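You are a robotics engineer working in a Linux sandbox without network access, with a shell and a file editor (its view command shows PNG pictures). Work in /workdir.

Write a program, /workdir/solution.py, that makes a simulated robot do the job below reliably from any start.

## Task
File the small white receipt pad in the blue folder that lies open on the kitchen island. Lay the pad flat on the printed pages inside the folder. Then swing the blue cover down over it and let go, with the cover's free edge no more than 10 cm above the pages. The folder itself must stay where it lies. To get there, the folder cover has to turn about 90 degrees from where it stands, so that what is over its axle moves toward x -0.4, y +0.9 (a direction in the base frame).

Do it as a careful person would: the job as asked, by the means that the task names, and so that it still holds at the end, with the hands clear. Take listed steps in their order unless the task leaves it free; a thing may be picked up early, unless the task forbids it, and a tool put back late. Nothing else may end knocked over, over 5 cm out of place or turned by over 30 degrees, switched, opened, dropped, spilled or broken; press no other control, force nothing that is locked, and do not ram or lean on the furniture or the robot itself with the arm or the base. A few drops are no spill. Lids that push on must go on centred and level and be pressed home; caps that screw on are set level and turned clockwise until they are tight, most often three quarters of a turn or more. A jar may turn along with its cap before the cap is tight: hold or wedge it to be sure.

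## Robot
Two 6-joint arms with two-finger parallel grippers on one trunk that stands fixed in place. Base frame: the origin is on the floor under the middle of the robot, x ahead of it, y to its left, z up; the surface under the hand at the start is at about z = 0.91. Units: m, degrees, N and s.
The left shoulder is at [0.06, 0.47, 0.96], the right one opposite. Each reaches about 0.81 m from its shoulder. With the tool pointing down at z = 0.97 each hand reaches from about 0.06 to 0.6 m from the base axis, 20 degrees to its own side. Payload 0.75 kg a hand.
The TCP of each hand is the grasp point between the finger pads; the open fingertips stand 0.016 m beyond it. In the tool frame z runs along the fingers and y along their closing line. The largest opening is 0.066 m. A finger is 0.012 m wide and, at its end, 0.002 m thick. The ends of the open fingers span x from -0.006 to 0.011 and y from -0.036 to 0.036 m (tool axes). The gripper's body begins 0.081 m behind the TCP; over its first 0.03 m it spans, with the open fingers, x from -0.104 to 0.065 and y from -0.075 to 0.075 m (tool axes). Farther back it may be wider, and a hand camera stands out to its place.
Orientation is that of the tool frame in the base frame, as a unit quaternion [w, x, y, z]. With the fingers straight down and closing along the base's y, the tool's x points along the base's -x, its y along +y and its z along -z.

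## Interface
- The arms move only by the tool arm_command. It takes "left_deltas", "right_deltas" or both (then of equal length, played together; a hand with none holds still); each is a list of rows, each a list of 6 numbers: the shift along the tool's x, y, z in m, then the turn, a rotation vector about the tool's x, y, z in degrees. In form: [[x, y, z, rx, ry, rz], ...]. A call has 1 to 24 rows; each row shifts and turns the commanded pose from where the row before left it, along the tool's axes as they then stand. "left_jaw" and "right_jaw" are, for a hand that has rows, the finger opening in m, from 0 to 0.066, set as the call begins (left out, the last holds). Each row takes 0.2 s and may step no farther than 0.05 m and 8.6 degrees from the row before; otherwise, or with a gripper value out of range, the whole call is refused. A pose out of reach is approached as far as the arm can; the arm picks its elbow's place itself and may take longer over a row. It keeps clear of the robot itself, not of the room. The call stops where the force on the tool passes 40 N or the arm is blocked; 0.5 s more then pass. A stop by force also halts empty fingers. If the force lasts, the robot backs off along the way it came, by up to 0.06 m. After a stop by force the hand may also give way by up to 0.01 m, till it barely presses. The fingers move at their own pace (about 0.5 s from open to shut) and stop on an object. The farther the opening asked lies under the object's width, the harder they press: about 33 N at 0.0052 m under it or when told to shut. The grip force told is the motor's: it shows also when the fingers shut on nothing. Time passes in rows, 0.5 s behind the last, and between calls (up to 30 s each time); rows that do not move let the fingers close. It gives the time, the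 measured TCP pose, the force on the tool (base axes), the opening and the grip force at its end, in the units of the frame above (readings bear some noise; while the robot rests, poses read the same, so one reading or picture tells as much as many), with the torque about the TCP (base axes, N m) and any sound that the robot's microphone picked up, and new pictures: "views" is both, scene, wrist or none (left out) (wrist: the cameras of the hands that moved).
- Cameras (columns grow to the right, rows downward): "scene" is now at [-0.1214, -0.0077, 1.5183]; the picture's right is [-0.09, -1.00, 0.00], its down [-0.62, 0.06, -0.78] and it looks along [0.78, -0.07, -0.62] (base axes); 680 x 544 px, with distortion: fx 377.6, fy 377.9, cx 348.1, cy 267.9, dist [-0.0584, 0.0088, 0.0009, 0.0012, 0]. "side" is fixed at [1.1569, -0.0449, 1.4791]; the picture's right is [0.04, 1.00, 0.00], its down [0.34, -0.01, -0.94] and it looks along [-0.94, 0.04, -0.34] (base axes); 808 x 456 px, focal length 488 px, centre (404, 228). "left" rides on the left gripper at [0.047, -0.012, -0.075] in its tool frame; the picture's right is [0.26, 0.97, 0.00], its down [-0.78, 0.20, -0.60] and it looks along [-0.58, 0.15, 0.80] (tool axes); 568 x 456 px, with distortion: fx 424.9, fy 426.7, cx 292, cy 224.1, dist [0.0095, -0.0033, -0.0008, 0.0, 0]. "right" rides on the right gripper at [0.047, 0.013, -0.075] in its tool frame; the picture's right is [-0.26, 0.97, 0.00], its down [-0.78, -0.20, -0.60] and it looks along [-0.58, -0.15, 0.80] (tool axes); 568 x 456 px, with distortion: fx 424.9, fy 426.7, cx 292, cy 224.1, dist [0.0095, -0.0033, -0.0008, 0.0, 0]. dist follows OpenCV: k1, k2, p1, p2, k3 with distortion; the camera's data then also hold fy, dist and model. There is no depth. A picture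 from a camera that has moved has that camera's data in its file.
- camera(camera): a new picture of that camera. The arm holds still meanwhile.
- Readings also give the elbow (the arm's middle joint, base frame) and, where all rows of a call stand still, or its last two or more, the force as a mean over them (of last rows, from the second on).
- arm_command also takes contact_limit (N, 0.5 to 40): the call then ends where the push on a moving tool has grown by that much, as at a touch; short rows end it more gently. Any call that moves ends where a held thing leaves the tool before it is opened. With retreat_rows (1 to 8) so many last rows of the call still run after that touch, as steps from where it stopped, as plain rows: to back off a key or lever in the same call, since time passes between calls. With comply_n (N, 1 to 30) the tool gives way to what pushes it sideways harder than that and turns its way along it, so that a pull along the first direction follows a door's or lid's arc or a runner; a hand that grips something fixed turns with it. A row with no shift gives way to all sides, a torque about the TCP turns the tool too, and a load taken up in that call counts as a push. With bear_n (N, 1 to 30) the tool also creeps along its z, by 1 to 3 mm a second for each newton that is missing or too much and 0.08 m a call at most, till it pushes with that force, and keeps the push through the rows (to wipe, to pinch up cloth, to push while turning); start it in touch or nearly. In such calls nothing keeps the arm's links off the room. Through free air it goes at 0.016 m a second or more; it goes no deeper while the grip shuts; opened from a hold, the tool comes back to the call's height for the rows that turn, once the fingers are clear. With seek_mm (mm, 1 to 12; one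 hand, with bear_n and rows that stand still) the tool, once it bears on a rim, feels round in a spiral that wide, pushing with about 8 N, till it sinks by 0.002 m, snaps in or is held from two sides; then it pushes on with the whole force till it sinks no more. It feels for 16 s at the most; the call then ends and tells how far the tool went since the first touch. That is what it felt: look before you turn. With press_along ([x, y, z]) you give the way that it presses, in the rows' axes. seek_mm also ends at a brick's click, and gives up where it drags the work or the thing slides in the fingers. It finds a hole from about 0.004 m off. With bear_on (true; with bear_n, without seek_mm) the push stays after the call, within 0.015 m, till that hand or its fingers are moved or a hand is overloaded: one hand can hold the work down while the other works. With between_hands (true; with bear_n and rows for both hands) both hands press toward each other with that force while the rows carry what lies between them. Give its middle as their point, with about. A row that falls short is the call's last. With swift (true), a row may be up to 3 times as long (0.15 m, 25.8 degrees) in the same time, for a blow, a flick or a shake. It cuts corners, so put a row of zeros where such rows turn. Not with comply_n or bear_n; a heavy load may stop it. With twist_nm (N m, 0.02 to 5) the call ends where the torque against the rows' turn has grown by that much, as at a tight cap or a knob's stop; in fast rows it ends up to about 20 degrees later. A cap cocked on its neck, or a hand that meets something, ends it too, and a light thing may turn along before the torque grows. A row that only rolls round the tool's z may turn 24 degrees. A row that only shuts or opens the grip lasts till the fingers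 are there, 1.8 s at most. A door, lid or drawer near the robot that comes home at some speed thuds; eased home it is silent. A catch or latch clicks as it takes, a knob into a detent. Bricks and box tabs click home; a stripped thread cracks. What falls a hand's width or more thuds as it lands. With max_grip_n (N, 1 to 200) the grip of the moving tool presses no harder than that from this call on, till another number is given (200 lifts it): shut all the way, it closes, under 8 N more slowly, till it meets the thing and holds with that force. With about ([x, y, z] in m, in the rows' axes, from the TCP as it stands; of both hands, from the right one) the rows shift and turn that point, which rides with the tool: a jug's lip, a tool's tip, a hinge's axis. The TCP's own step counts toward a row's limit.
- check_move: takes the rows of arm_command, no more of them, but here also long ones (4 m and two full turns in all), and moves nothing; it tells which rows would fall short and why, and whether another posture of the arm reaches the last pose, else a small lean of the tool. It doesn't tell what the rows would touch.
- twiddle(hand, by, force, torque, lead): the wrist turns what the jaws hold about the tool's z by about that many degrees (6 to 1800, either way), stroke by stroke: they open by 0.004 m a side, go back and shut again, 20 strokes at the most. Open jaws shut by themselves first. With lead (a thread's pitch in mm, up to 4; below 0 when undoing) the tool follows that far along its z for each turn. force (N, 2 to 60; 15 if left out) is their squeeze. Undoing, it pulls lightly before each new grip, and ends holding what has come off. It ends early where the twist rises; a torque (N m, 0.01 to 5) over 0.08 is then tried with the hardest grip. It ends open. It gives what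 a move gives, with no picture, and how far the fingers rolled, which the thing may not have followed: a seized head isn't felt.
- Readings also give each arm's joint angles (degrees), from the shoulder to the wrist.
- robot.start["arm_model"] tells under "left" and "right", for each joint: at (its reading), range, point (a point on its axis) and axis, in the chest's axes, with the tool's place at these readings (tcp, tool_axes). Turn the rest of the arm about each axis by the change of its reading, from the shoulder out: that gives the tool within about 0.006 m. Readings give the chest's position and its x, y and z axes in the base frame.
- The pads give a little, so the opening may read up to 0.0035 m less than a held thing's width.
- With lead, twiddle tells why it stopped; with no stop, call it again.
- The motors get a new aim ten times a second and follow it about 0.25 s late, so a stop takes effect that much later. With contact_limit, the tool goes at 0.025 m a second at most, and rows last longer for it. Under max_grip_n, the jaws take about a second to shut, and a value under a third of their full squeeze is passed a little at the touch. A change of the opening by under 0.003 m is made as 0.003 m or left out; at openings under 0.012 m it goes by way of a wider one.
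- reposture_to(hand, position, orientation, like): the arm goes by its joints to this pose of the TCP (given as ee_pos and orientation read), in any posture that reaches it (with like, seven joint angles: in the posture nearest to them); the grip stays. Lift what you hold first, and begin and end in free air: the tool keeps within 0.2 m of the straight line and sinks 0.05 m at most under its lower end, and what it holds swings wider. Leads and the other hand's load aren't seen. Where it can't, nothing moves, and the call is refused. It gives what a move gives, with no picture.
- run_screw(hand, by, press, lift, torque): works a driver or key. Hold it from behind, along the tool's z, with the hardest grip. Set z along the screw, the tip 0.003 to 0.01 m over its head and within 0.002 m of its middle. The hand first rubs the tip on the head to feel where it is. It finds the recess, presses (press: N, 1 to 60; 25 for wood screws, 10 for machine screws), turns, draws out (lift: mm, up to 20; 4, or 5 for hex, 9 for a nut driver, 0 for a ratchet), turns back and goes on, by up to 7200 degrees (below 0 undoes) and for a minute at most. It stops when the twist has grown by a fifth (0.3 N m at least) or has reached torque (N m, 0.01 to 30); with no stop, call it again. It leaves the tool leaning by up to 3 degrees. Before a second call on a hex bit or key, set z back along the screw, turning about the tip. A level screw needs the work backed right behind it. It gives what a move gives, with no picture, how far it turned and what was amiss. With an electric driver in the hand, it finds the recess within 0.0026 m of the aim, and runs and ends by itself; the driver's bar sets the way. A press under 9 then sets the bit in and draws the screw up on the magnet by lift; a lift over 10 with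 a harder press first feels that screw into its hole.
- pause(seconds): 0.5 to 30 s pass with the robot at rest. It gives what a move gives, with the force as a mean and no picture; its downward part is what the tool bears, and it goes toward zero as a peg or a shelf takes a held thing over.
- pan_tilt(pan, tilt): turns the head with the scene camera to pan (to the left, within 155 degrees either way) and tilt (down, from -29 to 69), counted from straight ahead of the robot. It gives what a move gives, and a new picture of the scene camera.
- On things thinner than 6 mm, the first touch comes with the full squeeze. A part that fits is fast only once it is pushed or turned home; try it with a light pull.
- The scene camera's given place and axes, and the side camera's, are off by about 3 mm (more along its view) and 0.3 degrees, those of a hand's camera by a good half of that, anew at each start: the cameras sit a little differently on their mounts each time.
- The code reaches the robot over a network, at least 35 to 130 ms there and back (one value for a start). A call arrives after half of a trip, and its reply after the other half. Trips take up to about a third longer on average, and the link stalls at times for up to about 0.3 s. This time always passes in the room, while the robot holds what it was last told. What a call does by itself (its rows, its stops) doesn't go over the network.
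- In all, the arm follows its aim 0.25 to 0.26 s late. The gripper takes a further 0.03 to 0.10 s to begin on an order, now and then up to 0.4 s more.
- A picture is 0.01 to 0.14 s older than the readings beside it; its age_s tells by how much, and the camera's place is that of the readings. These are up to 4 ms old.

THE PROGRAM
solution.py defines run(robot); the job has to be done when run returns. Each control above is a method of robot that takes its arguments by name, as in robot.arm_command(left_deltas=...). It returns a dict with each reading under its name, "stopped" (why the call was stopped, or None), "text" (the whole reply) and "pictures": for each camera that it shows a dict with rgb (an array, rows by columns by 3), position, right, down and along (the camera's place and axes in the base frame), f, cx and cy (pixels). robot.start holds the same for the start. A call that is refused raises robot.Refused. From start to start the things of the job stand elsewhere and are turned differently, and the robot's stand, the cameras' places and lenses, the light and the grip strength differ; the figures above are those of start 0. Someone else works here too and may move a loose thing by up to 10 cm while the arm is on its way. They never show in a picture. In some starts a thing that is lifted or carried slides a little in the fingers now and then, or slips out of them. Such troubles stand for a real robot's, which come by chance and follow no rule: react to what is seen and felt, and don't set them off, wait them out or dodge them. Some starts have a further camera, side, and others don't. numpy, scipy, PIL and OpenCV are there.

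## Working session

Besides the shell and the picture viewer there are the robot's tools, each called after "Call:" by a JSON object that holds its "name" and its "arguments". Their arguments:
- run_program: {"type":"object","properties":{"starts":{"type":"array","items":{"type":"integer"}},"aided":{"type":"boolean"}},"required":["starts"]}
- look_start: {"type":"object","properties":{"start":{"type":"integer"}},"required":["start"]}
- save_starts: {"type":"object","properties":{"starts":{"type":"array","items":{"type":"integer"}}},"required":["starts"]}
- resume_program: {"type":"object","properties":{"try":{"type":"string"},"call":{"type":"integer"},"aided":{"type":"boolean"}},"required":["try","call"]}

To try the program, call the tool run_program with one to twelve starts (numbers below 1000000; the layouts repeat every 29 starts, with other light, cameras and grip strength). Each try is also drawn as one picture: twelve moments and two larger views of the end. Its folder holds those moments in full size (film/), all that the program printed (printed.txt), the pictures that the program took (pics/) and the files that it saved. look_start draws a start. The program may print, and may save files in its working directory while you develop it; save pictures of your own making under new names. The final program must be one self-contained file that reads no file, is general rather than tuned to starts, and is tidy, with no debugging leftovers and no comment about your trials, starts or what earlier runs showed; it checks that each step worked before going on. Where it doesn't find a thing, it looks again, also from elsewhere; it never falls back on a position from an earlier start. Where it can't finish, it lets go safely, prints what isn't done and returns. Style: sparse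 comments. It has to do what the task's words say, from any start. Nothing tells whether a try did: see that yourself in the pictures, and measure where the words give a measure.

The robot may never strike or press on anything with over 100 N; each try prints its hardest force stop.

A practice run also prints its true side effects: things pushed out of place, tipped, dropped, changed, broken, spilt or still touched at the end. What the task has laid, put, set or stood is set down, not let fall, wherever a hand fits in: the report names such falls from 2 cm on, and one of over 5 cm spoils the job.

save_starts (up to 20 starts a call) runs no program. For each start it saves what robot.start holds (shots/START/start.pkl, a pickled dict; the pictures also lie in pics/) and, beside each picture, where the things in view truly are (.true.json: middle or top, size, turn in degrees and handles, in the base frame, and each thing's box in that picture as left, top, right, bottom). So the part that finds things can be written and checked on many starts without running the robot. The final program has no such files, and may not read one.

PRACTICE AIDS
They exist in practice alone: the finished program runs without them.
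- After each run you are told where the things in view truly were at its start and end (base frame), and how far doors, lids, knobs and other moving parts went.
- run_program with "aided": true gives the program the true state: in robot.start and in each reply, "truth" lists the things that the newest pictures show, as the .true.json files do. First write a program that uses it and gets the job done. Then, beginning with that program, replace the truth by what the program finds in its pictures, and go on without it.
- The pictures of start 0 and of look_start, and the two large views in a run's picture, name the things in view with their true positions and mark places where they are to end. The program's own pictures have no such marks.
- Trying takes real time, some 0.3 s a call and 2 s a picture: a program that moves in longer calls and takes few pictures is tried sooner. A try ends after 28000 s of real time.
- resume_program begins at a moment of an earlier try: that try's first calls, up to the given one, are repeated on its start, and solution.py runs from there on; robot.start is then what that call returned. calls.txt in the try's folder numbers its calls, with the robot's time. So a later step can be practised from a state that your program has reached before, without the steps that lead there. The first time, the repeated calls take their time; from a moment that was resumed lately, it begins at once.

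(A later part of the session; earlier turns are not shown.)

Call:
{"name": "run_program", "arguments": {"starts": [2900,2901,2905,2907,2909,2912,2913,2915,2916,2918,2921,2923]}}

```text
start 2900: the program ran to its end; ended at 184 s after 90 calls; force stops 0; side effects: none; picture: runs/043_start2900/film.png
truly, at the start (base frame, m): receipt pad middle [0.296, -0.246, 0.914], turned -110.0 degrees; blue folder middle [0.348, 0.016, 0.923], turned 112.0 degrees; folder cover middle [0.417, -0.154, 1.092], turned to 100.0 degrees (shut 0.0, open 170.0); blood orange half middle [0.57, 0.477, 0.939], turned -90.0 degrees; hickory nut middle [0.567, -0.478, 0.924], turned -90.0 degrees; orange half middle [0.57, 0.563, 0.941], turned -90.0 degrees; chestnut middle [0.568, -0.523, 0.924], turned -90.0 degrees; nut dish middle [0.59, -0.5, 0.922], turned -90.0 degrees; black walnut middle [0.612, -0.477, 0.931], turned -90.0 degrees; walnut middle [0.613, -0.522, 0.929], turned -90.0 degrees; maple board middle [0.615, 0.52, 0.917], turned -90.0 degrees; tangelo half middle [0.658, 0.477, 0.944], turned -90.0 degrees; dish cloth middle [0.603, 0.298, 0.913], its own corners [[0.514, 0.391, 0.913], [0.509, 0.214, 0.913], [0.686, 0.207, 0.913], [0.692, 0.384, 0.913]], 100% lying open; tablet middle [0.545, -0.223, 0.917], turned -90.0 degrees; tablet middle [0.57, -0.241, 0.917], turned -90.0 degrees; lemon half middle [0.658, 0.563, 0.944], turned -90.0 degrees
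truly, at the end (base frame, m): receipt pad middle [0.364, 0.003, 0.94], turned -103.0 degrees; blue folder middle [0.348, 0.016, 0.923], turned 112.0 degrees; folder cover middle [0.348, 0.015, 0.958], turned to 7.0 degrees (shut 0.0, open 170.0); blood orange half middle [0.57, 0.477, 0.939], turned -90.0 degrees; hickory nut middle [0.567, -0.478, 0.924], turned -90.0 degrees; chestnut middle [0.568, -0.523, 0.924], turned -90.0 degrees; orange half middle [0.57, 0.563, 0.941], turned -90.0 degrees; nut dish middle [0.59, -0.5, 0.922], turned -90.0 degrees; black walnut middle [0.612, -0.477, 0.931], turned -90.0 degrees; walnut middle [0.613, -0.522, 0.929], turned -90.0 degrees; maple board middle [0.615, 0.52, 0.917], turned -90.0 degrees; tangelo half middle [0.658, 0.477, 0.944], turned -90.0 degrees; tablet middle [0.545, -0.223, 0.917], turned -90.0 degrees; dish cloth middle [0.603, 0.298, 0.913], its own corners [[0.514, 0.391, 0.913], [0.509, 0.214, 0.913], [0.686, 0.207, 0.913], [0.692, 0.384, 0.913]], 100% lying open; tablet middle [0.57, -0.241, 0.917], turned -90.0 degrees; lemon half middle [0.658, 0.563, 0.944], turned -90.0 degrees
truly, parts that move: folder cover turns from 0 (shut) to 170 (open) degrees: 100 at the start, 7 to 100 on the way, 7 at the end; island pill drawer slides from 0 (shut) to 368 (open) mm: 0 at the start, 0 to 0 on the way, 0 at the end; Sunday lid turns from 0 (shut) to 125 (open) degrees: -0 at the start, -0 to -0 on the way, -0 at the end; Saturday lid turns from 0 (shut) to 125 (open) degrees: -0 at the start, -0 to -0 on the way, -0 at the end; Friday lid turns from 0 (shut) to 125 (open) degrees: -0 at the start, -0 to -0 on the way, -0 at the end; Thursday lid turns from 0 (shut) to 125 (open) degrees: -0 at the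 start, -0 to -0 on the way, -0 at the end; Wednesday lid turns from 0 (shut) to 125 (open) degrees: -0 at the start, -0 to -0 on the way, -0 at the end; Tuesday lid turns from 0 (shut) to 125 (open) degrees: -0 at the start, -0 to -0 on the way, -0 at the end
Done: the pad is filed, and the free edge of the cover is 4 cm above the pages.

start 2901: the program ran to its end; ended at 194 s after 102 calls; force stops 0; side effects: none; picture: runs/043_start2901/film.png
truly, at the start (base frame, m): receipt pad middle [0.489, -0.279, 0.914], turned 16.0 degrees; blue folder middle [0.47, 0.034, 0.923], turned 84.0 degrees; folder cover middle [0.449, -0.149, 1.092], turned to 100.0 degrees (shut 0.0, open 170.0)
truly, at the end (base frame, m): receipt pad middle [0.49, 0.041, 0.94], turned 34.0 degrees; blue folder middle [0.47, 0.034, 0.923], turned 83.0 degrees; folder cover middle [0.47, 0.033, 0.959], turned to 7.5 degrees (shut 0.0, open 170.0)
truly, parts that move: folder cover turns from 0 (shut) to 170 (open) degrees: 100 at the start, 7.5 to 100 on the way, 7.5 at the end; island tool top drawer slides from 0 (shut) to 368 (open) mm: 0 at the start, 0 to 0 on the way, 0 at the end; island pill drawer slides from 0 (shut) to 368 (open) mm: 0 at the start, 0 to 0 on the way, 0 at the end; island tool second drawer slides from 0 (shut) to 368 (open) mm: 0 at the start, 0 to 0 on the way, 0 at the end; Sunday lid turns from 0 (shut) to 125 (open) degrees: -0 at the start, -0 to -0 on the way, -0 at the end; Saturday lid turns from 0 (shut) to 125 (open) degrees: -0 at the start, -0 to -0 on the way, -0 at the end; Friday lid turns from 0 (shut) to 125 (open) degrees: -0 at the start, -0 to -0 on the way, -0 at the end; Thursday lid turns from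 0 (shut) to 125 (open) degrees: -0 at the start, -0 to -0 on the way, -0 at the end
Done: the pad is filed, and the free edge of the cover is 4 cm above the pages.

start 2905: the program ran to its end; ended at 159 s after 84 calls; force stops 0; side effects: none; picture: runs/043_start2905/film.png
truly, at the start (base frame, m): receipt pad middle [0.351, -0.302, 0.914], turned -116.0 degrees; blue folder middle [0.439, -0.011, 0.923], turned -100.0 degrees; folder cover middle [0.47, 0.17, 1.092], turned to 100.0 degrees (shut 0.0, open 170.0); blood orange half middle [0.62, 0.527, 0.939], turned -90.0 degrees; hickory nut middle [0.617, -0.53, 0.924], turned -90.0 degrees; chestnut middle [0.618, -0.575, 0.924], turned -90.0 degrees; orange half middle [0.62, 0.613, 0.941], turned -90.0 degrees; nut dish middle [0.64, -0.552, 0.922], turned -90.0 degrees; tablet middle [0.595, -0.275, 0.917], turned -90.0 degrees; black walnut middle [0.662, -0.529, 0.931], turned -90.0 degrees; walnut middle [0.663, -0.574, 0.929], turned -90.0 degrees; tablet middle [0.62, -0.293, 0.917], turned -90.0 degrees; dish cloth middle [0.653, 0.348, 0.913], its own corners [[0.564, 0.441, 0.913], [0.559, 0.264, 0.913], [0.736, 0.257, 0.913], [0.742, 0.434, 0.913]], 100% lying open; maple board middle [0.665, 0.57, 0.917], turned -90.0 degrees; tablet middle [0.605, -0.246, 0.917], turned -90.0 degrees
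truly, at the end (base frame, m): receipt pad middle [0.453, -0.011, 0.94], turned -92.0 degrees; blue folder middle [0.439, -0.011, 0.923], turned -100.0 degrees; folder cover middle [0.439, -0.01, 0.952], turned to 5.1 degrees (shut 0.0, open 170.0); blood orange half middle [0.62, 0.527, 0.939], turned -90.0 degrees; hickory nut middle [0.617, -0.53, 0.924], turned -90.0 degrees; chestnut middle [0.618, -0.575, 0.924], turned -90.0 degrees; orange half middle [0.62, 0.613, 0.941], turned -90.0 degrees; nut dish middle [0.64, -0.552, 0.922], turned -90.0 degrees; tablet middle [0.595, -0.275, 0.917], turned -90.0 degrees; black walnut middle [0.662, -0.529, 0.931], turned -90.0 degrees; walnut middle [0.663, -0.574, 0.929], turned -90.0 degrees; tablet middle [0.62, -0.293, 0.917], turned -90.0 degrees; dish cloth middle [0.653, 0.348, 0.913], its own corners [[0.564, 0.441, 0.913], [0.559, 0.264, 0.913], [0.736, 0.257, 0.913], [0.742, 0.434, 0.913]], 100% lying open; maple board middle [0.665, 0.57, 0.917], turned -90.0 degrees; tablet middle [0.605, -0.246, 0.917], turned -90.0 degrees; tablet saucer middle [0.62, -0.267, 0.915], turned -90.0 degrees
truly, parts that move: folder cover turns from 0 (shut) to 170 (open) degrees: 100 at the start, 5.1 to 100 on the way, 5.1 at the end; island tool top drawer slides from 0 (shut) to 368 (open) mm: 0 at the start, 0 to 0 on the way, 0 at the end; island pill drawer slides from 0 (shut) to 368 (open) mm: 0 at the start, 0 to 0 on the way, 0 at the end; Sunday lid turns from 0 (shut) to 125 (open) degrees: -0 at the start, -0 to -0 on the way, -0 at the end; Saturday lid turns from 0 (shut) to 125 (open) degrees: -0 at the start, -0 to -0 on the way, -0 at the end; Friday lid turns from 0 (shut) to 125 (open) degrees: -0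 at the start, -0 to -0 on the way, -0 at the end; Thursday lid turns from 0 (shut) to 125 (open) degrees: -0 at the start, -0 to -0 on the way, -0 at the end; Wednesday lid turns from 0 (shut) to 125 (open) degrees: -0 at the start, -0 to -0 on the way, -0 at the end
Done: the pad is filed, and the free edge of the cover is 2 cm above the pages.

start 2907: the program ran to its end; ended at 370 s after 184 calls; force stops 0; side effects: none; picture: runs/043_start2907/film.png
truly, at the start (base frame, m): receipt pad middle [0.549, -0.232, 0.914], turned -126.0 degrees; blue folder middle [0.589, 0.176, 0.923], turned 2.0 degrees; folder cover middle [0.405, 0.17, 1.092], turned to 100.0 degrees (shut 0.0, open 170.0)
truly, at the end (base frame, m): receipt pad middle [0.61, 0.167, 0.94], turned 144.0 degrees; blue folder middle [0.589, 0.176, 0.923], turned 2.0 degrees; folder cover middle [0.588, 0.176, 0.955], turned to 6.1 degrees (shut 0.0, open 170.0)
truly, parts that move: folder cover turns from 0 (shut) to 170 (open) degrees: 100 at the start, 6.1 to 100 on the way, 6.1 at the end; island tool top drawer slides from 0 (shut) to 368 (open) mm: 0 at the start, 0 to 0 on the way, 0 at the end; island pill drawer slides from 0 (shut) to 368 (open) mm: 0 at the start, 0 to 0 on the way, 0 at the end; Monday lid turns from 0 (shut) to 125 (open) degrees: -0 at the start, -0 to -0 on the way, -0 at the end; Tuesday lid turns from 0 (shut) to 125 (open) degrees: -0 at the start, -0 to -0 on the way, -0 at the end; Wednesday lid turns from 0 (shut) to 125 (open) degrees: -0 at the start, -0 to -0 on the way, -0 at the end; Thursday lid turns from 0 (shut) to 125 (open) degrees: -0 at the start, -0 to -0 on the way, -0 at the end; island preserves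 drawer slides from 0 (shut) to 368 (open) mm: 0 at the start, 0 to 0 on the way, 0 at the end
Done: the pad is filed, and the free edge of the cover is 3 cm above the pages.

start 2909: the program ran to its end; ended at 201 s after 111 calls; force stops 0; side effects: none; picture: runs/043_start2909/film.png
truly, at the start (base frame, m): receipt pad middle [0.445, -0.264, 0.914], turned -155.0 degrees; blue folder middle [0.334, 0.1, 0.923], turned -112.0 degrees; folder cover middle [0.402, 0.271, 1.092], turned to 100.0 degrees (shut 0.0, open 170.0); chestnut middle [0.568, -0.423, 0.924], turned -90.0 degrees; blood orange half middle [0.57, 0.577, 0.939], turned -90.0 degrees; hickory nut middle [0.567, -0.378, 0.924], turned -90.0 degrees; nut dish middle [0.59, -0.4, 0.922], turned -90.0 degrees; walnut middle [0.613, -0.422, 0.929], turned -90.0 degrees; black walnut middle [0.612, -0.377, 0.931], turned -90.0 degrees; dish cloth middle [0.603, 0.398, 0.913], its own corners [[0.514, 0.491, 0.913], [0.509, 0.314, 0.913], [0.686, 0.307, 0.913], [0.692, 0.484, 0.913]], 100% lying open; orange half middle [0.57, 0.663, 0.941], turned -90.0 degrees; Monday lid middle [0.561, 0.258, 0.934], turned to -0.0 degrees (shut 0.0, open 125.0); Tuesday lid middle [0.561, 0.232, 0.934], turned to -0.0 degrees (shut 0.0, open 125.0); maple board middle [0.615, 0.62, 0.917], turned -90.0 degrees; tangelo half middle [0.658, 0.577, 0.944], turned -90.0 degrees; Wednesday lid middle [0.561, 0.206, 0.934], turned to -0.0 degrees (shut 0.0, open 125.0)
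truly, at the end (base frame, m): receipt pad middle [0.351, 0.117, 0.94], turned -134.0 degrees; blue folder middle [0.334, 0.1, 0.923], turned -112.0 degrees; folder cover middle [0.335, 0.102, 0.966], turned to 10.1 degrees (shut 0.0, open 170.0); chestnut middle [0.568, -0.423, 0.924], turned -90.0 degrees; hickory nut middle [0.567, -0.378, 0.924], turned -90.0 degrees; blood orange half middle [0.57, 0.577, 0.939], turned -90.0 degrees; nut dish middle [0.59, -0.4, 0.922], turned -90.0 degrees; walnut middle [0.613, -0.422, 0.929], turned -90.0 degrees; black walnut middle [0.612, -0.377, 0.931], turned -90.0 degrees; dish cloth middle [0.603, 0.398, 0.913], its own corners [[0.514, 0.491, 0.913], [0.509, 0.314, 0.913], [0.686, 0.307, 0.913], [0.692, 0.484, 0.913]], 100% lying open; orange half middle [0.57, 0.663, 0.941], turned -90.0 degrees; Monday lid middle [0.561, 0.258, 0.934], turned to -0.0 degrees (shut 0.0, open 125.0); Tuesday lid middle [0.561, 0.232, 0.934], turned to -0.0 degrees (shut 0.0, open 125.0); maple board middle [0.615, 0.62, 0.917], turned -90.0 degrees; tangelo half middle [0.658, 0.577, 0.944], turned -90.0 degrees; Wednesday lid middle [0.561, 0.206, 0.934], turned to -0.0 degrees (shut 0.0, open 125.0)
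truly, parts that move: folder cover turns from 0 (shut) to 170 (open) degrees: 100 at the start, 10.1 to 100 on the way, 10.1 at the end; Monday lid turns from 0 (shut) to 125 (open) degrees: -0 at the start, -0 to -0 on the way, -0 at the end; Tuesday lid turns from 0 (shut) to 125 (open) degrees: -0 at the start, -0 to -0 on the way, -0 at the end; Wednesday lid turns from 0 (shut) to 125 (open) degrees: -0 at the start, -0 to -0 on the way, -0 at the end; island tool top drawer slides from 0 (shut) to 368 (open) mm: 0 at the start, 0 to 0 on the way, 0 at the end; island pill drawer slides from 0 (shut) to 368 (open) mm: 0 at the start, 0 to 0 on the way, 0 at the end; Sunday lid turns from 0 (shut) to 125 (open) degrees: -0 at the start, -0 to -0 on the way, -0 at the end; island preserves drawer slides from 0 (shut) to 368 (open) mm: 0 at the start, 0 to 0 on the way, 0 at the end
Done: the pad is filed, and the free edge of the cover is 6 cm above the pages.

start 2912: the program ran to its end; ended at 218 s after 119 calls; force stops 0; side effects: none; picture: runs/043_start2912/film.png
truly, at the start (base frame, m): receipt pad middle [0.351, -0.195, 0.914], turned 126.0 degrees; blue folder middle [0.352, 0.09, 0.923], turned 78.0 degrees; folder cover middle [0.314, -0.09, 1.092], turned to 100.0 degrees (shut 0.0, open 170.0); chestnut middle [0.568, -0.431, 0.924], turned -90.0 degrees; hickory nut middle [0.567, -0.386, 0.924], turned -90.0 degrees; nut dish middle [0.59, -0.408, 0.922], turned -90.0 degrees; dish cloth middle [0.603, 0.498, 0.913], its own corners [[0.514, 0.591, 0.913], [0.509, 0.414, 0.913], [0.686, 0.407, 0.913], [0.692, 0.584, 0.913]], 100% lying open; walnut middle [0.613, -0.43, 0.929], turned -90.0 degrees; black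 walnut middle [0.612, -0.385, 0.931], turned -90.0 degrees; blood orange half middle [0.57, 0.677, 0.939], turned -90.0 degrees; Monday lid middle [0.561, 0.25, 0.934], turned to -0.0 degrees (shut 0.0, open 125.0); island preserves drawer middle [0.418, 0.392, 0.771], slid to 0.0 (shut 0.0, open 0.368); island tool top drawer middle [0.418, -0.578, 0.771], slid to 0.0 (shut 0.0, open 0.368); Tuesday lid middle [0.561, 0.224, 0.934], turned to -0.0 degrees (shut 0.0, open 125.0); Wednesday lid middle [0.561, 0.198, 0.934], turned to -0.0 degrees (shut 0.0, open 125.0); lid middle [0.68, 0.32, 0.983], turned -90.0 degrees
truly, at the end (base frame, m): receipt pad middle [0.366, 0.079, 0.94], turned 117.0 degrees; blue folder middle [0.352, 0.09, 0.923], turned 78.0 degrees; folder cover middle [0.352, 0.088, 0.962], turned to 8.7 degrees (shut 0.0, open 170.0); chestnut middle [0.568, -0.431, 0.924], turned -90.0 degrees; hickory nut middle [0.567, -0.386, 0.924], turned -90.0 degrees; nut dish middle [0.59, -0.408, 0.922], turned -90.0 degrees; walnut middle [0.613, -0.43, 0.929], turned -90.0 degrees; dish cloth middle [0.603, 0.498, 0.913], its own corners [[0.514, 0.591, 0.913], [0.509, 0.414, 0.913], [0.686, 0.407, 0.913], [0.692, 0.584, 0.913]], 100% lying open; black walnut middle [0.612, -0.385, 0.931], turned -90.0 degrees; blood orange half middle [0.57, 0.677, 0.939], turned -90.0 degrees; Monday lid middle [0.561, 0.25, 0.934], turned to -0.0 degrees (shut 0.0, open 125.0); island preserves drawer middle [0.418, 0.392, 0.771], slid to 0.0 (shut 0.0, open 0.368); island tool top drawer middle [0.418, -0.578, 0.771], slid to 0.0 (shut 0.0, open 0.368); Tuesday lid middle [0.561, 0.224, 0.934], turned to -0.0 degrees (shut 0.0, open 125.0); Wednesday lid middle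 [0.561, 0.198, 0.934], turned to -0.0 degrees (shut 0.0, open 125.0); lid middle [0.68, 0.32, 0.983], turned -90.0 degrees
truly, parts that move: folder cover turns from 0 (shut) to 170 (open) degrees: 100 at the start, 8.7 to 100 on the way, 8.7 at the end; Monday lid turns from 0 (shut) to 125 (open) degrees: -0 at the start, -0 to -0 on the way, -0 at the end; island preserves drawer slides from 0 (shut) to 368 (open) mm: 0 at the start, 0 to 0 on the way, 0 at the end; island tool top drawer slides from 0 (shut) to 368 (open) mm: 0 at the start, 0 to 0 on the way, 0 at the end; Tuesday lid turns from 0 (shut) to 125 (open) degrees: -0 at the start, -0 to -0 on the way, -0 at the end; Wednesday lid turns from 0 (shut) to 125 (open) degrees: -0 at the start, -0 to -0 on the way, -0 at the end; island pill drawer slides from 0 (shut) to 368 (open) mm: 0 at the start, 0 to 0 on the way, 0 at the end; Sunday lid turns from 0 (shut) to 125 (open) degrees: -0 at the start, -0 to -0 on the way, -0 at the end
Done: the pad is filed, and the free edge of the cover is 4 cm above the pages.

start 2913: the program ran to its end; ended at 220 s after 121 calls; force stops 0; side effects: none; picture: runs/043_start2913/film.png
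truly, at the start (base frame, m): receipt pad middle [0.387, -0.34, 0.914], turned -79.0 degrees; blue folder middle [0.388, 0.096, 0.923], turned -97.0 degrees; folder cover middle [0.411, 0.278, 1.092], turned to 100.0 degrees (shut 0.0, open 170.0); chestnut middle [0.618, -0.423, 0.924], turned -90.0 degrees; blood orange half middle [0.62, 0.577, 0.939], turned -90.0 degrees; hickory nut middle [0.617, -0.378, 0.924], turned -90.0 degrees; nut dish middle [0.64, -0.4, 0.922], turned -90.0 degrees; walnut middle [0.663, -0.422, 0.929], turned -90.0 degrees; orange half middle [0.62, 0.663, 0.941], turned -90.0 degrees; dish cloth middle [0.653, 0.398, 0.913], its own corners [[0.564, 0.491, 0.913], [0.559, 0.314, 0.913], [0.736, 0.307, 0.913], [0.742, 0.484, 0.913]], 100% lying open; Monday lid middle [0.611, 0.258, 0.934], turned to -0.0 degrees (shut 0.0, open 125.0); black walnut middle [0.662, -0.377, 0.931], turned -90.0 degrees
truly, at the end (base frame, m): receipt pad middle [0.402, 0.105, 0.94], turned -54.0 degrees; blue folder middle [0.388, 0.096, 0.923], turned -97.0 degrees; folder cover middle [0.388, 0.098, 0.964], turned to 9.5 degrees (shut 0.0, open 170.0); chestnut middle [0.618, -0.423, 0.924], turned -90.0 degrees; hickory nut middle [0.617, -0.378, 0.924], turned -90.0 degrees; blood orange half middle [0.62, 0.577, 0.939], turned -90.0 degrees; nut dish middle [0.64, -0.4, 0.922], turned -90.0 degrees; walnut middle [0.663, -0.422, 0.929], turned -90.0 degrees; orange half middle [0.62, 0.663, 0.941], turned -90.0 degrees; dish cloth middle [0.653, 0.398, 0.913], its own corners [[0.564, 0.491, 0.913], [0.559, 0.314, 0.913], [0.736, 0.307, 0.913], [0.742, 0.484, 0.913]], 100% lying open; Monday lid middle [0.611, 0.258, 0.934], turned to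 -0.0 degrees (shut 0.0, open 125.0); black walnut middle [0.662, -0.377, 0.931], turned -90.0 degrees; Tuesday lid middle [0.611, 0.232, 0.934], turned to -0.0 degrees (shut 0.0, open 125.0)
truly, parts that move: folder cover turns from 0 (shut) to 170 (open) degrees: 100 at the start, 9.5 to 100 on the way, 9.5 at the end; Monday lid turns from 0 (shut) to 125 (open) degrees: -0 at the start, -0 to -0 on the way, -0 at the end; island tool top drawer slides from 0 (shut) to 368 (open) mm: 0 at the start, 0 to 0 on the way, 0 at the end; island pill drawer slides from 0 (shut) to 368 (open) mm: 0 at the start, 0 to 0 on the way, 0 at the end; Sunday lid turns from 0 (shut) to 125 (open) degrees: -0 at the start, -0 to -0 on the way, -0 at the end; Saturday lid turns from 0 (shut) to 125 (open) degrees: -0 at the start, -0 to -0 on the way, -0 at the end; Friday lid turns from 0 (shut) to 125 (open) degrees: -0 at the start, -0 to -0 on the way, -0 at the end; Thursday lid turns from 0 (shut) to 125 (open) degrees: -0 at the start, -0 to -0 on the way, -0 at the end
Done: the pad is filed, and the free edge of the cover is 5 cm above the pages.

start 2915: the program ran to its end; ended at 153 s after 82 calls; force stops 0; side effects: none; picture: runs/043_start2915/film.png
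truly, at the start (base frame, m): receipt pad middle [0.353, -0.29, 0.914], turned 65.0 degrees; blue folder middle [0.366, 0.022, 0.923], turned -84.0 degrees; folder cover middle [0.346, 0.205, 1.092], turned to 100.0 degrees (shut 0.0, open 170.0); blood orange half middle [0.62, 0.527, 0.939], turned -90.0 degrees; chestnut middle [0.618, -0.473, 0.924], turned -90.0 degrees; hickory nut middle [0.617, -0.428, 0.924], turned -90.0 degrees; orange half middle [0.62, 0.613, 0.941], turned -90.0 degrees; nut dish middle [0.64, -0.45, 0.922], turned -90.0 degrees; walnut middle [0.663, -0.472, 0.929], turned -90.0 degrees; black walnut middle [0.662, -0.427, 0.931], turned -90.0 degrees; dish cloth middle [0.653, 0.348, 0.913], its own corners [[0.564, 0.441, 0.913], [0.559, 0.264, 0.913], [0.736, 0.257, 0.913], [0.742, 0.434, 0.913]], 100% lying open; maple board middle [0.665, 0.57, 0.917], turned -90.0 degrees
truly, at the end (base frame, m): receipt pad middle [0.382, 0.022, 0.94], turned 87.0 degrees; blue folder middle [0.366, 0.022, 0.923], turned -84.0 degrees; folder cover middle [0.366, 0.024, 0.963], turned to 9.1 degrees (shut 0.0, open 170.0); blood orange half middle [0.62, 0.527, 0.939], turned -90.0 degrees; hickory nut middle [0.617, -0.428, 0.924], turned -90.0 degrees; chestnut middle [0.618, -0.473, 0.924], turned -90.0 degrees; orange half middle [0.62, 0.613, 0.941], turned -90.0 degrees; nut dish middle [0.64, -0.45, 0.922], turned -90.0 degrees; walnut middle [0.663, -0.472, 0.929], turned -90.0 degrees; black walnut middle [0.662, -0.427, 0.931], turned -90.0 degrees; dish cloth middle [0.653, 0.348, 0.913], its own corners [[0.564, 0.441, 0.913], [0.559, 0.264, 0.913], [0.736, 0.257, 0.913], [0.742, 0.434, 0.913]], 100% lying open; maple board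 middle [0.665, 0.57, 0.917], turned -90.0 degrees
truly, parts that move: folder cover turns from 0 (shut) to 170 (open) degrees: 100 at the start, 9.1 to 100 on the way, 9.1 at the end; island tool top drawer slides from 0 (shut) to 368 (open) mm: 0 at the start, 0 to 0 on the way, 0 at the end; island pill drawer slides from 0 (shut) to 368 (open) mm: 0 at the start, 0 to 0 on the way, 0 at the end; Sunday lid turns from 0 (shut) to 125 (open) degrees: -0 at the start, -0 to -0 on the way, -0 at the end; Saturday lid turns from 0 (shut) to 125 (open) degrees: -0 at the start, -0 to -0 on the way, -0 at the end; Friday lid turns from 0 (shut) to 125 (open) degrees: -0 at the start, -0 to -0 on the way, -0 at the end; Thursday lid turns from 0 (shut) to 125 (open) degrees: -0 at the start, -0 to -0 on the way, -0 at the end; Wednesday lid turns from 0 (shut) to 125 (open) degrees: -0 at the start, -0 to -0 on the way, -0 at the end
Done: the pad is filed, and the free edge of the cover is 4 cm above the pages.

start 2916: the program ran to its end; ended at 207 s after 115 calls; force stops 0; side effects: none; picture: runs/043_start2916/film.png
truly, at the start (base frame, m): receipt pad middle [0.415, -0.25, 0.914], turned -24.0 degrees; blue folder middle [0.344, 0.172, 0.923], turned -174.0 degrees; folder cover middle [0.527, 0.191, 1.092], turned to 100.0 degrees (shut 0.0, open 170.0); Monday lid middle [0.561, 0.355, 0.934], turned to -0.0 degrees (shut 0.0, open 125.0); Tuesday lid middle [0.561, 0.329, 0.934], turned to -0.0 degrees (shut 0.0, open 125.0); chestnut middle [0.568, -0.326, 0.924], turned -90.0 degrees; island preserves drawer middle [0.418, 0.492, 0.771], slid to 0.0 (shut 0.0, open 0.368); island tool top drawer middle [0.418, -0.478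, 0.771], slid to 0.0 (shut 0.0, open 0.368); weekly pill box middle [0.562, 0.277, 0.921], turned -90.0 degrees; hickory nut middle [0.567, -0.281, 0.924], turned -90.0 degrees; dish cloth middle [0.603, 0.598, 0.913], its own corners [[0.514, 0.691, 0.913], [0.509, 0.514, 0.913], [0.686, 0.507, 0.913], [0.692, 0.684, 0.913]], 100% lying open; nut dish middle [0.59, -0.303, 0.922], turned -90.0 degrees; walnut middle [0.613, -0.325, 0.929], turned -90.0 degrees; lid middle [0.68, 0.42, 0.983], turned -90.0 degrees; black walnut middle [0.612, -0.28, 0.931], turned -90.0 degrees; lid middle [0.68, 0.335, 0.983], turned -90.0 degrees
truly, at the end (base frame, m): receipt pad middle [0.361, 0.183, 0.94], turned 20.0 degrees; blue folder middle [0.344, 0.172, 0.923], turned -174.0 degrees; folder cover middle [0.345, 0.172, 0.955], turned to 6.1 degrees (shut 0.0, open 170.0); Monday lid middle [0.561, 0.355, 0.934], turned to -0.0 degrees (shut 0.0, open 125.0); Tuesday lid middle [0.561, 0.329, 0.934], turned to -0.0 degrees (shut 0.0, open 125.0); Wednesday lid middle [0.561, 0.303, 0.934], turned to -0.0 degrees (shut 0.0, open 125.0); chestnut middle [0.568, -0.326, 0.924], turned -90.0 degrees; Thursday lid middle [0.561, 0.277, 0.934], turned to -0.0 degrees (shut 0.0, open 125.0); island preserves drawer middle [0.418, 0.492, 0.771], slid to 0.0 (shut 0.0, open 0.368); weekly pill box middle [0.562, 0.277, 0.921], turned -90.0 degrees; hickory nut middle [0.567, -0.281, 0.924], turned -90.0 degrees; island tool top drawer middle [0.418, -0.478, 0.771], slid to 0.0 (shut 0.0, open 0.368); Friday lid middle [0.561, 0.251, 0.934], turned to -0.0 degrees (shut 0.0, open 125.0); dish cloth middle [0.603, 0.598, 0.913], its own corners [[0.514, 0.691, 0.913], [0.509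, 0.514, 0.913], [0.686, 0.507, 0.913], [0.692, 0.684, 0.913]], 100% lying open; nut dish middle [0.59, -0.303, 0.922], turned -90.0 degrees; walnut middle [0.613, -0.325, 0.929], turned -90.0 degrees
truly, parts that move: folder cover turns from 0 (shut) to 170 (open) degrees: 100 at the start, 6.1 to 100 on the way, 6.1 at the end; Monday lid turns from 0 (shut) to 125 (open) degrees: -0 at the start, -0 to -0 on the way, -0 at the end; Tuesday lid turns from 0 (shut) to 125 (open) degrees: -0 at the start, -0 to -0 on the way, -0 at the end; island preserves drawer slides from 0 (shut) to 368 (open) mm: 0 at the start, 0 to 0 on the way, 0 at the end; island tool top drawer slides from 0 (shut) to 368 (open) mm: 0 at the start, 0 to 0 on the way, 0 at the end; island pill drawer slides from 0 (shut) to 368 (open) mm: 0 at the start, 0 to 0 on the way, 0 at the end; island tool second drawer slides from 0 (shut) to 368 (open) mm: 0 at the start, 0 to 0 on the way, 0 at the end; pill crusher lever turns from 0 (shut) to 75 (open) degrees: -0 at the start, -0 to -0 on the way, -0 at the end
Done: the pad is filed, and the free edge of the cover is 3 cm above the pages.

start 2918: the program ran to its end; ended at 190 s after 108 calls; force stops 0; side effects: none; picture: runs/043_start2918/film.png
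truly, at the start (base frame, m): receipt pad middle [0.326, -0.206, 0.914], turned -23.0 degrees; blue folder middle [0.342, 0.119, 0.923], turned -172.0 degrees; folder cover middle [0.524, 0.145, 1.092], turned to 100.0 degrees (shut 0.0, open 170.0); Monday lid middle [0.561, 0.358, 0.934], turned to -0.0 degrees (shut 0.0, open 125.0); Tuesday lid middle [0.561, 0.332, 0.934], turned to -0.0 degrees (shut 0.0, open 125.0); Wednesday lid middle [0.561, 0.306, 0.934], turned to -0.0 degrees (shut 0.0, open 125.0); chestnut middle [0.568, -0.323, 0.924], turned -90.0 degrees; dish cloth middle [0.603, 0.498, 0.913], its own corners [[0.514, 0.591, 0.913], [0.509, 0.414, 0.913], [0.686, 0.407, 0.913], [0.692, 0.584, 0.913]], 100% lying open; Thursday lid middle [0.561, 0.28, 0.934], turned to -0.0 degrees (shut 0.0, open 125.0); hickory nut middle [0.567, -0.278, 0.924], turned -90.0 degrees; weekly pill box middle [0.562, 0.28, 0.921], turned -90.0 degrees; blood orange half middle [0.57, 0.677, 0.939], turned -90.0 degrees; Friday lid middle [0.561, 0.254, 0.934], turned to -0.0 degrees (shut 0.0, open 125.0); nut dish middle [0.59, -0.3, 0.922], turned -90.0 degrees; island preserves drawer middle [0.418, 0.392, 0.771], slid to 0.0 (shut 0.0, open 0.368); walnut middle [0.613, -0.322, 0.929], turned -90.0 degrees
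truly, at the end (base frame, m): receipt pad middle [0.358, 0.122, 0.94], turned 8.0 degrees; blue folder middle [0.342, 0.119, 0.923], turned -172.0 degrees; folder cover middle [0.344, 0.119, 0.961], turned to 8.3 degrees (shut 0.0, open 170.0); Monday lid middle [0.561, 0.358, 0.934], turned to -0.0 degrees (shut 0.0, open 125.0); Tuesday lid middle [0.561, 0.332, 0.934], turned to -0.0 degrees (shut 0.0, open 125.0); Wednesday lid middle [0.561, 0.306, 0.934], turned to -0.0 degrees (shut 0.0, open 125.0); chestnut middle [0.568, -0.323, 0.924], turned -90.0 degrees; dish cloth middle [0.603, 0.498, 0.913], its own corners [[0.514, 0.591, 0.913], [0.509, 0.414, 0.913], [0.686, 0.407, 0.913], [0.692, 0.584, 0.913]], 100% lying open; Thursday lid middle [0.561, 0.28, 0.934], turned to -0.0 degrees (shut 0.0, open 125.0); hickory nut middle [0.567, -0.278, 0.924], turned -90.0 degrees; weekly pill box middle [0.562, 0.28, 0.921], turned -90.0 degrees; blood orange half middle [0.57, 0.677, 0.939], turned -90.0 degrees; Friday lid middle [0.561, 0.254, 0.934], turned to -0.0 degrees (shut 0.0, open 125.0); island preserves drawer middle [0.418, 0.392, 0.771], slid to 0.0 (shut 0.0, open 0.368); nut dish middle [0.59, -0.3, 0.922], turned -90.0 degrees; walnut middle [0.613, -0.322, 0.929], turned -90.0 degrees
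truly, parts that move: folder cover turns from 0 (shut) to 170 (open) degrees: 100 at the start, 8.3 to 100 on the way, 8.3 at the end; Monday lid turns from 0 (shut) to 125 (open) degrees: -0 at the start, -0 to -0 on the way, -0 at the end; Tuesday lid turns from 0 (shut) to 125 (open) degrees: -0 at the start, -0 to -0 on the way, -0 at the end; Wednesday lid turns from 0 (shut) to 125 (open) degrees: -0 at the start, -0 to -0 on the way, -0 at the end; Thursday lid turns from 0 (shut) to 125 (open) degrees: -0 at the start, -0 to -0 on the way, -0 at the end; Friday lid turns from 0 (shut) to 125 (open) degrees: -0 at the start, -0 to -0 on the way, -0 at the end; island preserves drawer slides from 0 (shut) to 368 (open) mm: 0 at the start, 0 to 0 on the way, 0 at the end; island tool top drawer slides from 0 (shut) to 368 (open) mm: 0 at the start, 0 to 0 on the way, 0 at the end
Done: the pad is filed, and the free edge of the cover is 4 cm above the pages.

start 2921: the program ran to its end; ended at 190 s after 104 calls; force stops 0; side effects: none; picture: runs/043_start2921/film.png
truly, at the start (base frame, m): receipt pad middle [0.555, -0.375, 0.914], turned 86.0 degrees; blue folder middle [0.504, -0.128, 0.923], turned -74.0 degrees; folder cover middle [0.453, 0.048, 1.092], turned to 100.0 degrees (shut 0.0, open 170.0)
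truly, at the end (base frame, m): receipt pad middle [0.522, -0.124, 0.94], turned 97.0 degrees; blue folder middle [0.504, -0.128, 0.923], turned -74.0 degrees; folder cover middle [0.504, -0.127, 0.952], turned to 4.9 degrees (shut 0.0, open 170.0)
truly, parts that move: folder cover turns from 0 (shut) to 170 (open) degrees: 100 at the start, 4.9 to 100 on the way, 4.9 at the end; island tool top drawer slides from 0 (shut) to 368 (open) mm: 0 at the start, 0 to 0 on the way, 0 at the end; island pill drawer slides from 0 (shut) to 368 (open) mm: 0 at the start, 0 to 0 on the way, 0 at the end; Sunday lid turns from 0 (shut) to 125 (open) degrees: -0 at the start, -0 to -0 on the way, -0 at the end; nutcracker lever turns from 0 (shut) to 80 (open) degrees: -0 at the start, -0 to -0 on the way, -0 at the end; Saturday lid turns from 0 (shut) to 125 (open) degrees: -0 at the start, -0 to -0 on the way, -0 at the end; island tool second drawer slides from 0 (shut) to 368 (open) mm: 0 at the start, 0 to 0 on the way, 0 at the end; Friday lid turns from 0 (shut) to 125 (open) degrees: -0 at the start, -0 to -0 on the way, -0 at the end
Done: the pad is filed, and the free edge of the cover is 3 cm above the pages.

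start 2923: the program ran to its end; ended at 206 s after 107 calls; force stops 0; side effects: none; picture: runs/043_start2923/film.png
truly, at the start (base frame, m): receipt pad middle [0.438, -0.167, 0.914], turned -83.0 degrees; blue folder middle [0.34, 0.13, 0.923], turned 70.0 degrees; folder cover middle [0.277, -0.042, 1.092], turned to 100.0 degrees (shut 0.0, open 170.0); Monday lid middle [0.561, 0.35, 0.934], turned to -0.0 degrees (shut 0.0, open 125.0); Tuesday lid middle [0.561, 0.324, 0.934], turned to -0.0 degrees (shut 0.0, open 125.0); chestnut middle [0.568, -0.331, 0.924], turned -90.0 degrees; Wednesday lid middle [0.561, 0.298, 0.934], turned to -0.0 degrees (shut 0.0, open 125.0); Thursday lid middle [0.561, 0.272, 0.934], turned to -0.0 degrees (shut 0.0, open 125.0); hickory nut middle [0.567, -0.286, 0.924], turned -90.0 degrees; island tool top drawer middle [0.418, -0.478, 0.771], slid to 0.0 (shut 0.0, open 0.368); island preserves drawer middle [0.418, 0.492, 0.771], slid to 0.0 (shut 0.0, open 0.368); weekly pill box middle [0.562, 0.272, 0.921], turned -90.0 degrees; dish cloth middle [0.603, 0.598, 0.913], its own corners [[0.514, 0.691, 0.913], [0.509, 0.514, 0.913], [0.686, 0.507, 0.913], [0.692, 0.684, 0.913]], 100% lying open; Friday lid middle [0.561, 0.246, 0.934], turned to -0.0 degrees (shut 0.0, open 125.0); nut dish middle [0.59, -0.308, 0.922], turned -90.0 degrees; walnut middle [0.613, -0.33, 0.929], turned -90.0 degrees
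truly, at the end (base frame, m): receipt pad middle [0.325, 0.148, 0.94], turned -67.0 degrees; blue folder middle [0.34, 0.13, 0.923], turned 70.0 degrees; folder cover middle [0.34, 0.129, 0.959], turned to 7.4 degrees (shut 0.0, open 170.0); Monday lid middle [0.561, 0.35, 0.934], turned to -0.0 degrees (shut 0.0, open 125.0); Tuesday lid middle [0.561, 0.324, 0.934], turned to -0.0 degrees (shut 0.0, open 125.0); chestnut middle [0.568, -0.331, 0.924], turned -90.0 degrees; Wednesday lid middle [0.561, 0.298, 0.934], turned to -0.0 degrees (shut 0.0, open 125.0); Thursday lid middle [0.561, 0.272, 0.934], turned to -0.0 degrees (shut 0.0, open 125.0); hickory nut middle [0.567, -0.286, 0.924], turned -90.0 degrees; island tool top drawer middle [0.418, -0.478, 0.771], slid to 0.0 (shut 0.0, open 0.368); island preserves drawer middle [0.418, 0.492, 0.771], slid to 0.0 (shut 0.0, open 0.368); weekly pill box middle [0.562, 0.272, 0.921], turned -90.0 degrees; Friday lid middle [0.561, 0.246, 0.934], turned to -0.0 degrees (shut 0.0, open 125.0); dish cloth middle [0.603, 0.598, 0.913], its own corners [[0.514, 0.691, 0.913], [0.509, 0.514, 0.913], [0.686, 0.507, 0.913], [0.692, 0.684, 0.913]], 100% lying open; nut dish middle [0.59, -0.308, 0.922], turned -90.0 degrees; walnut middle [0.613, -0.33, 0.929], turned -90.0 degrees
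truly, parts that move: folder cover turns from 0 (shut) to 170 (open) degrees: 100 at the start, 7.4 to 100 on the way, 7.4 at the end; Monday lid turns from 0 (shut) to 125 (open) degrees: -0 at the start, -0 to -0 on the way, -0 at the end; Tuesday lid turns from 0 (shut) to 125 (open) degrees: -0 at the start, -0 to -0 on the way, -0 at the end; Wednesday lid turns from 0 (shut) to 125 (open) degrees: -0 at the start, -0 to -0 on the way, -0 at the end; Thursday lid turns from 0 (shut) to 125 (open) degrees: -0 at the start, -0 to -0 on the way, -0 at the end; island tool top drawer slides from 0 (shut) to 368 (open) mm: 0 at the start, 0 to 0 on the way, 0 at the end; island preserves drawer slides from 0 (shut) to 368 (open) mm: 0 at the start, 0 to 0 on the way, 0 at the end; Friday lid turns from 0 (shut) to 125 (open) degrees: -0 at the start, -0 to -0 on the way, -0 at the end
Done: the pad is filed, and the free edge of the cover is 4 cm above the pages.
```

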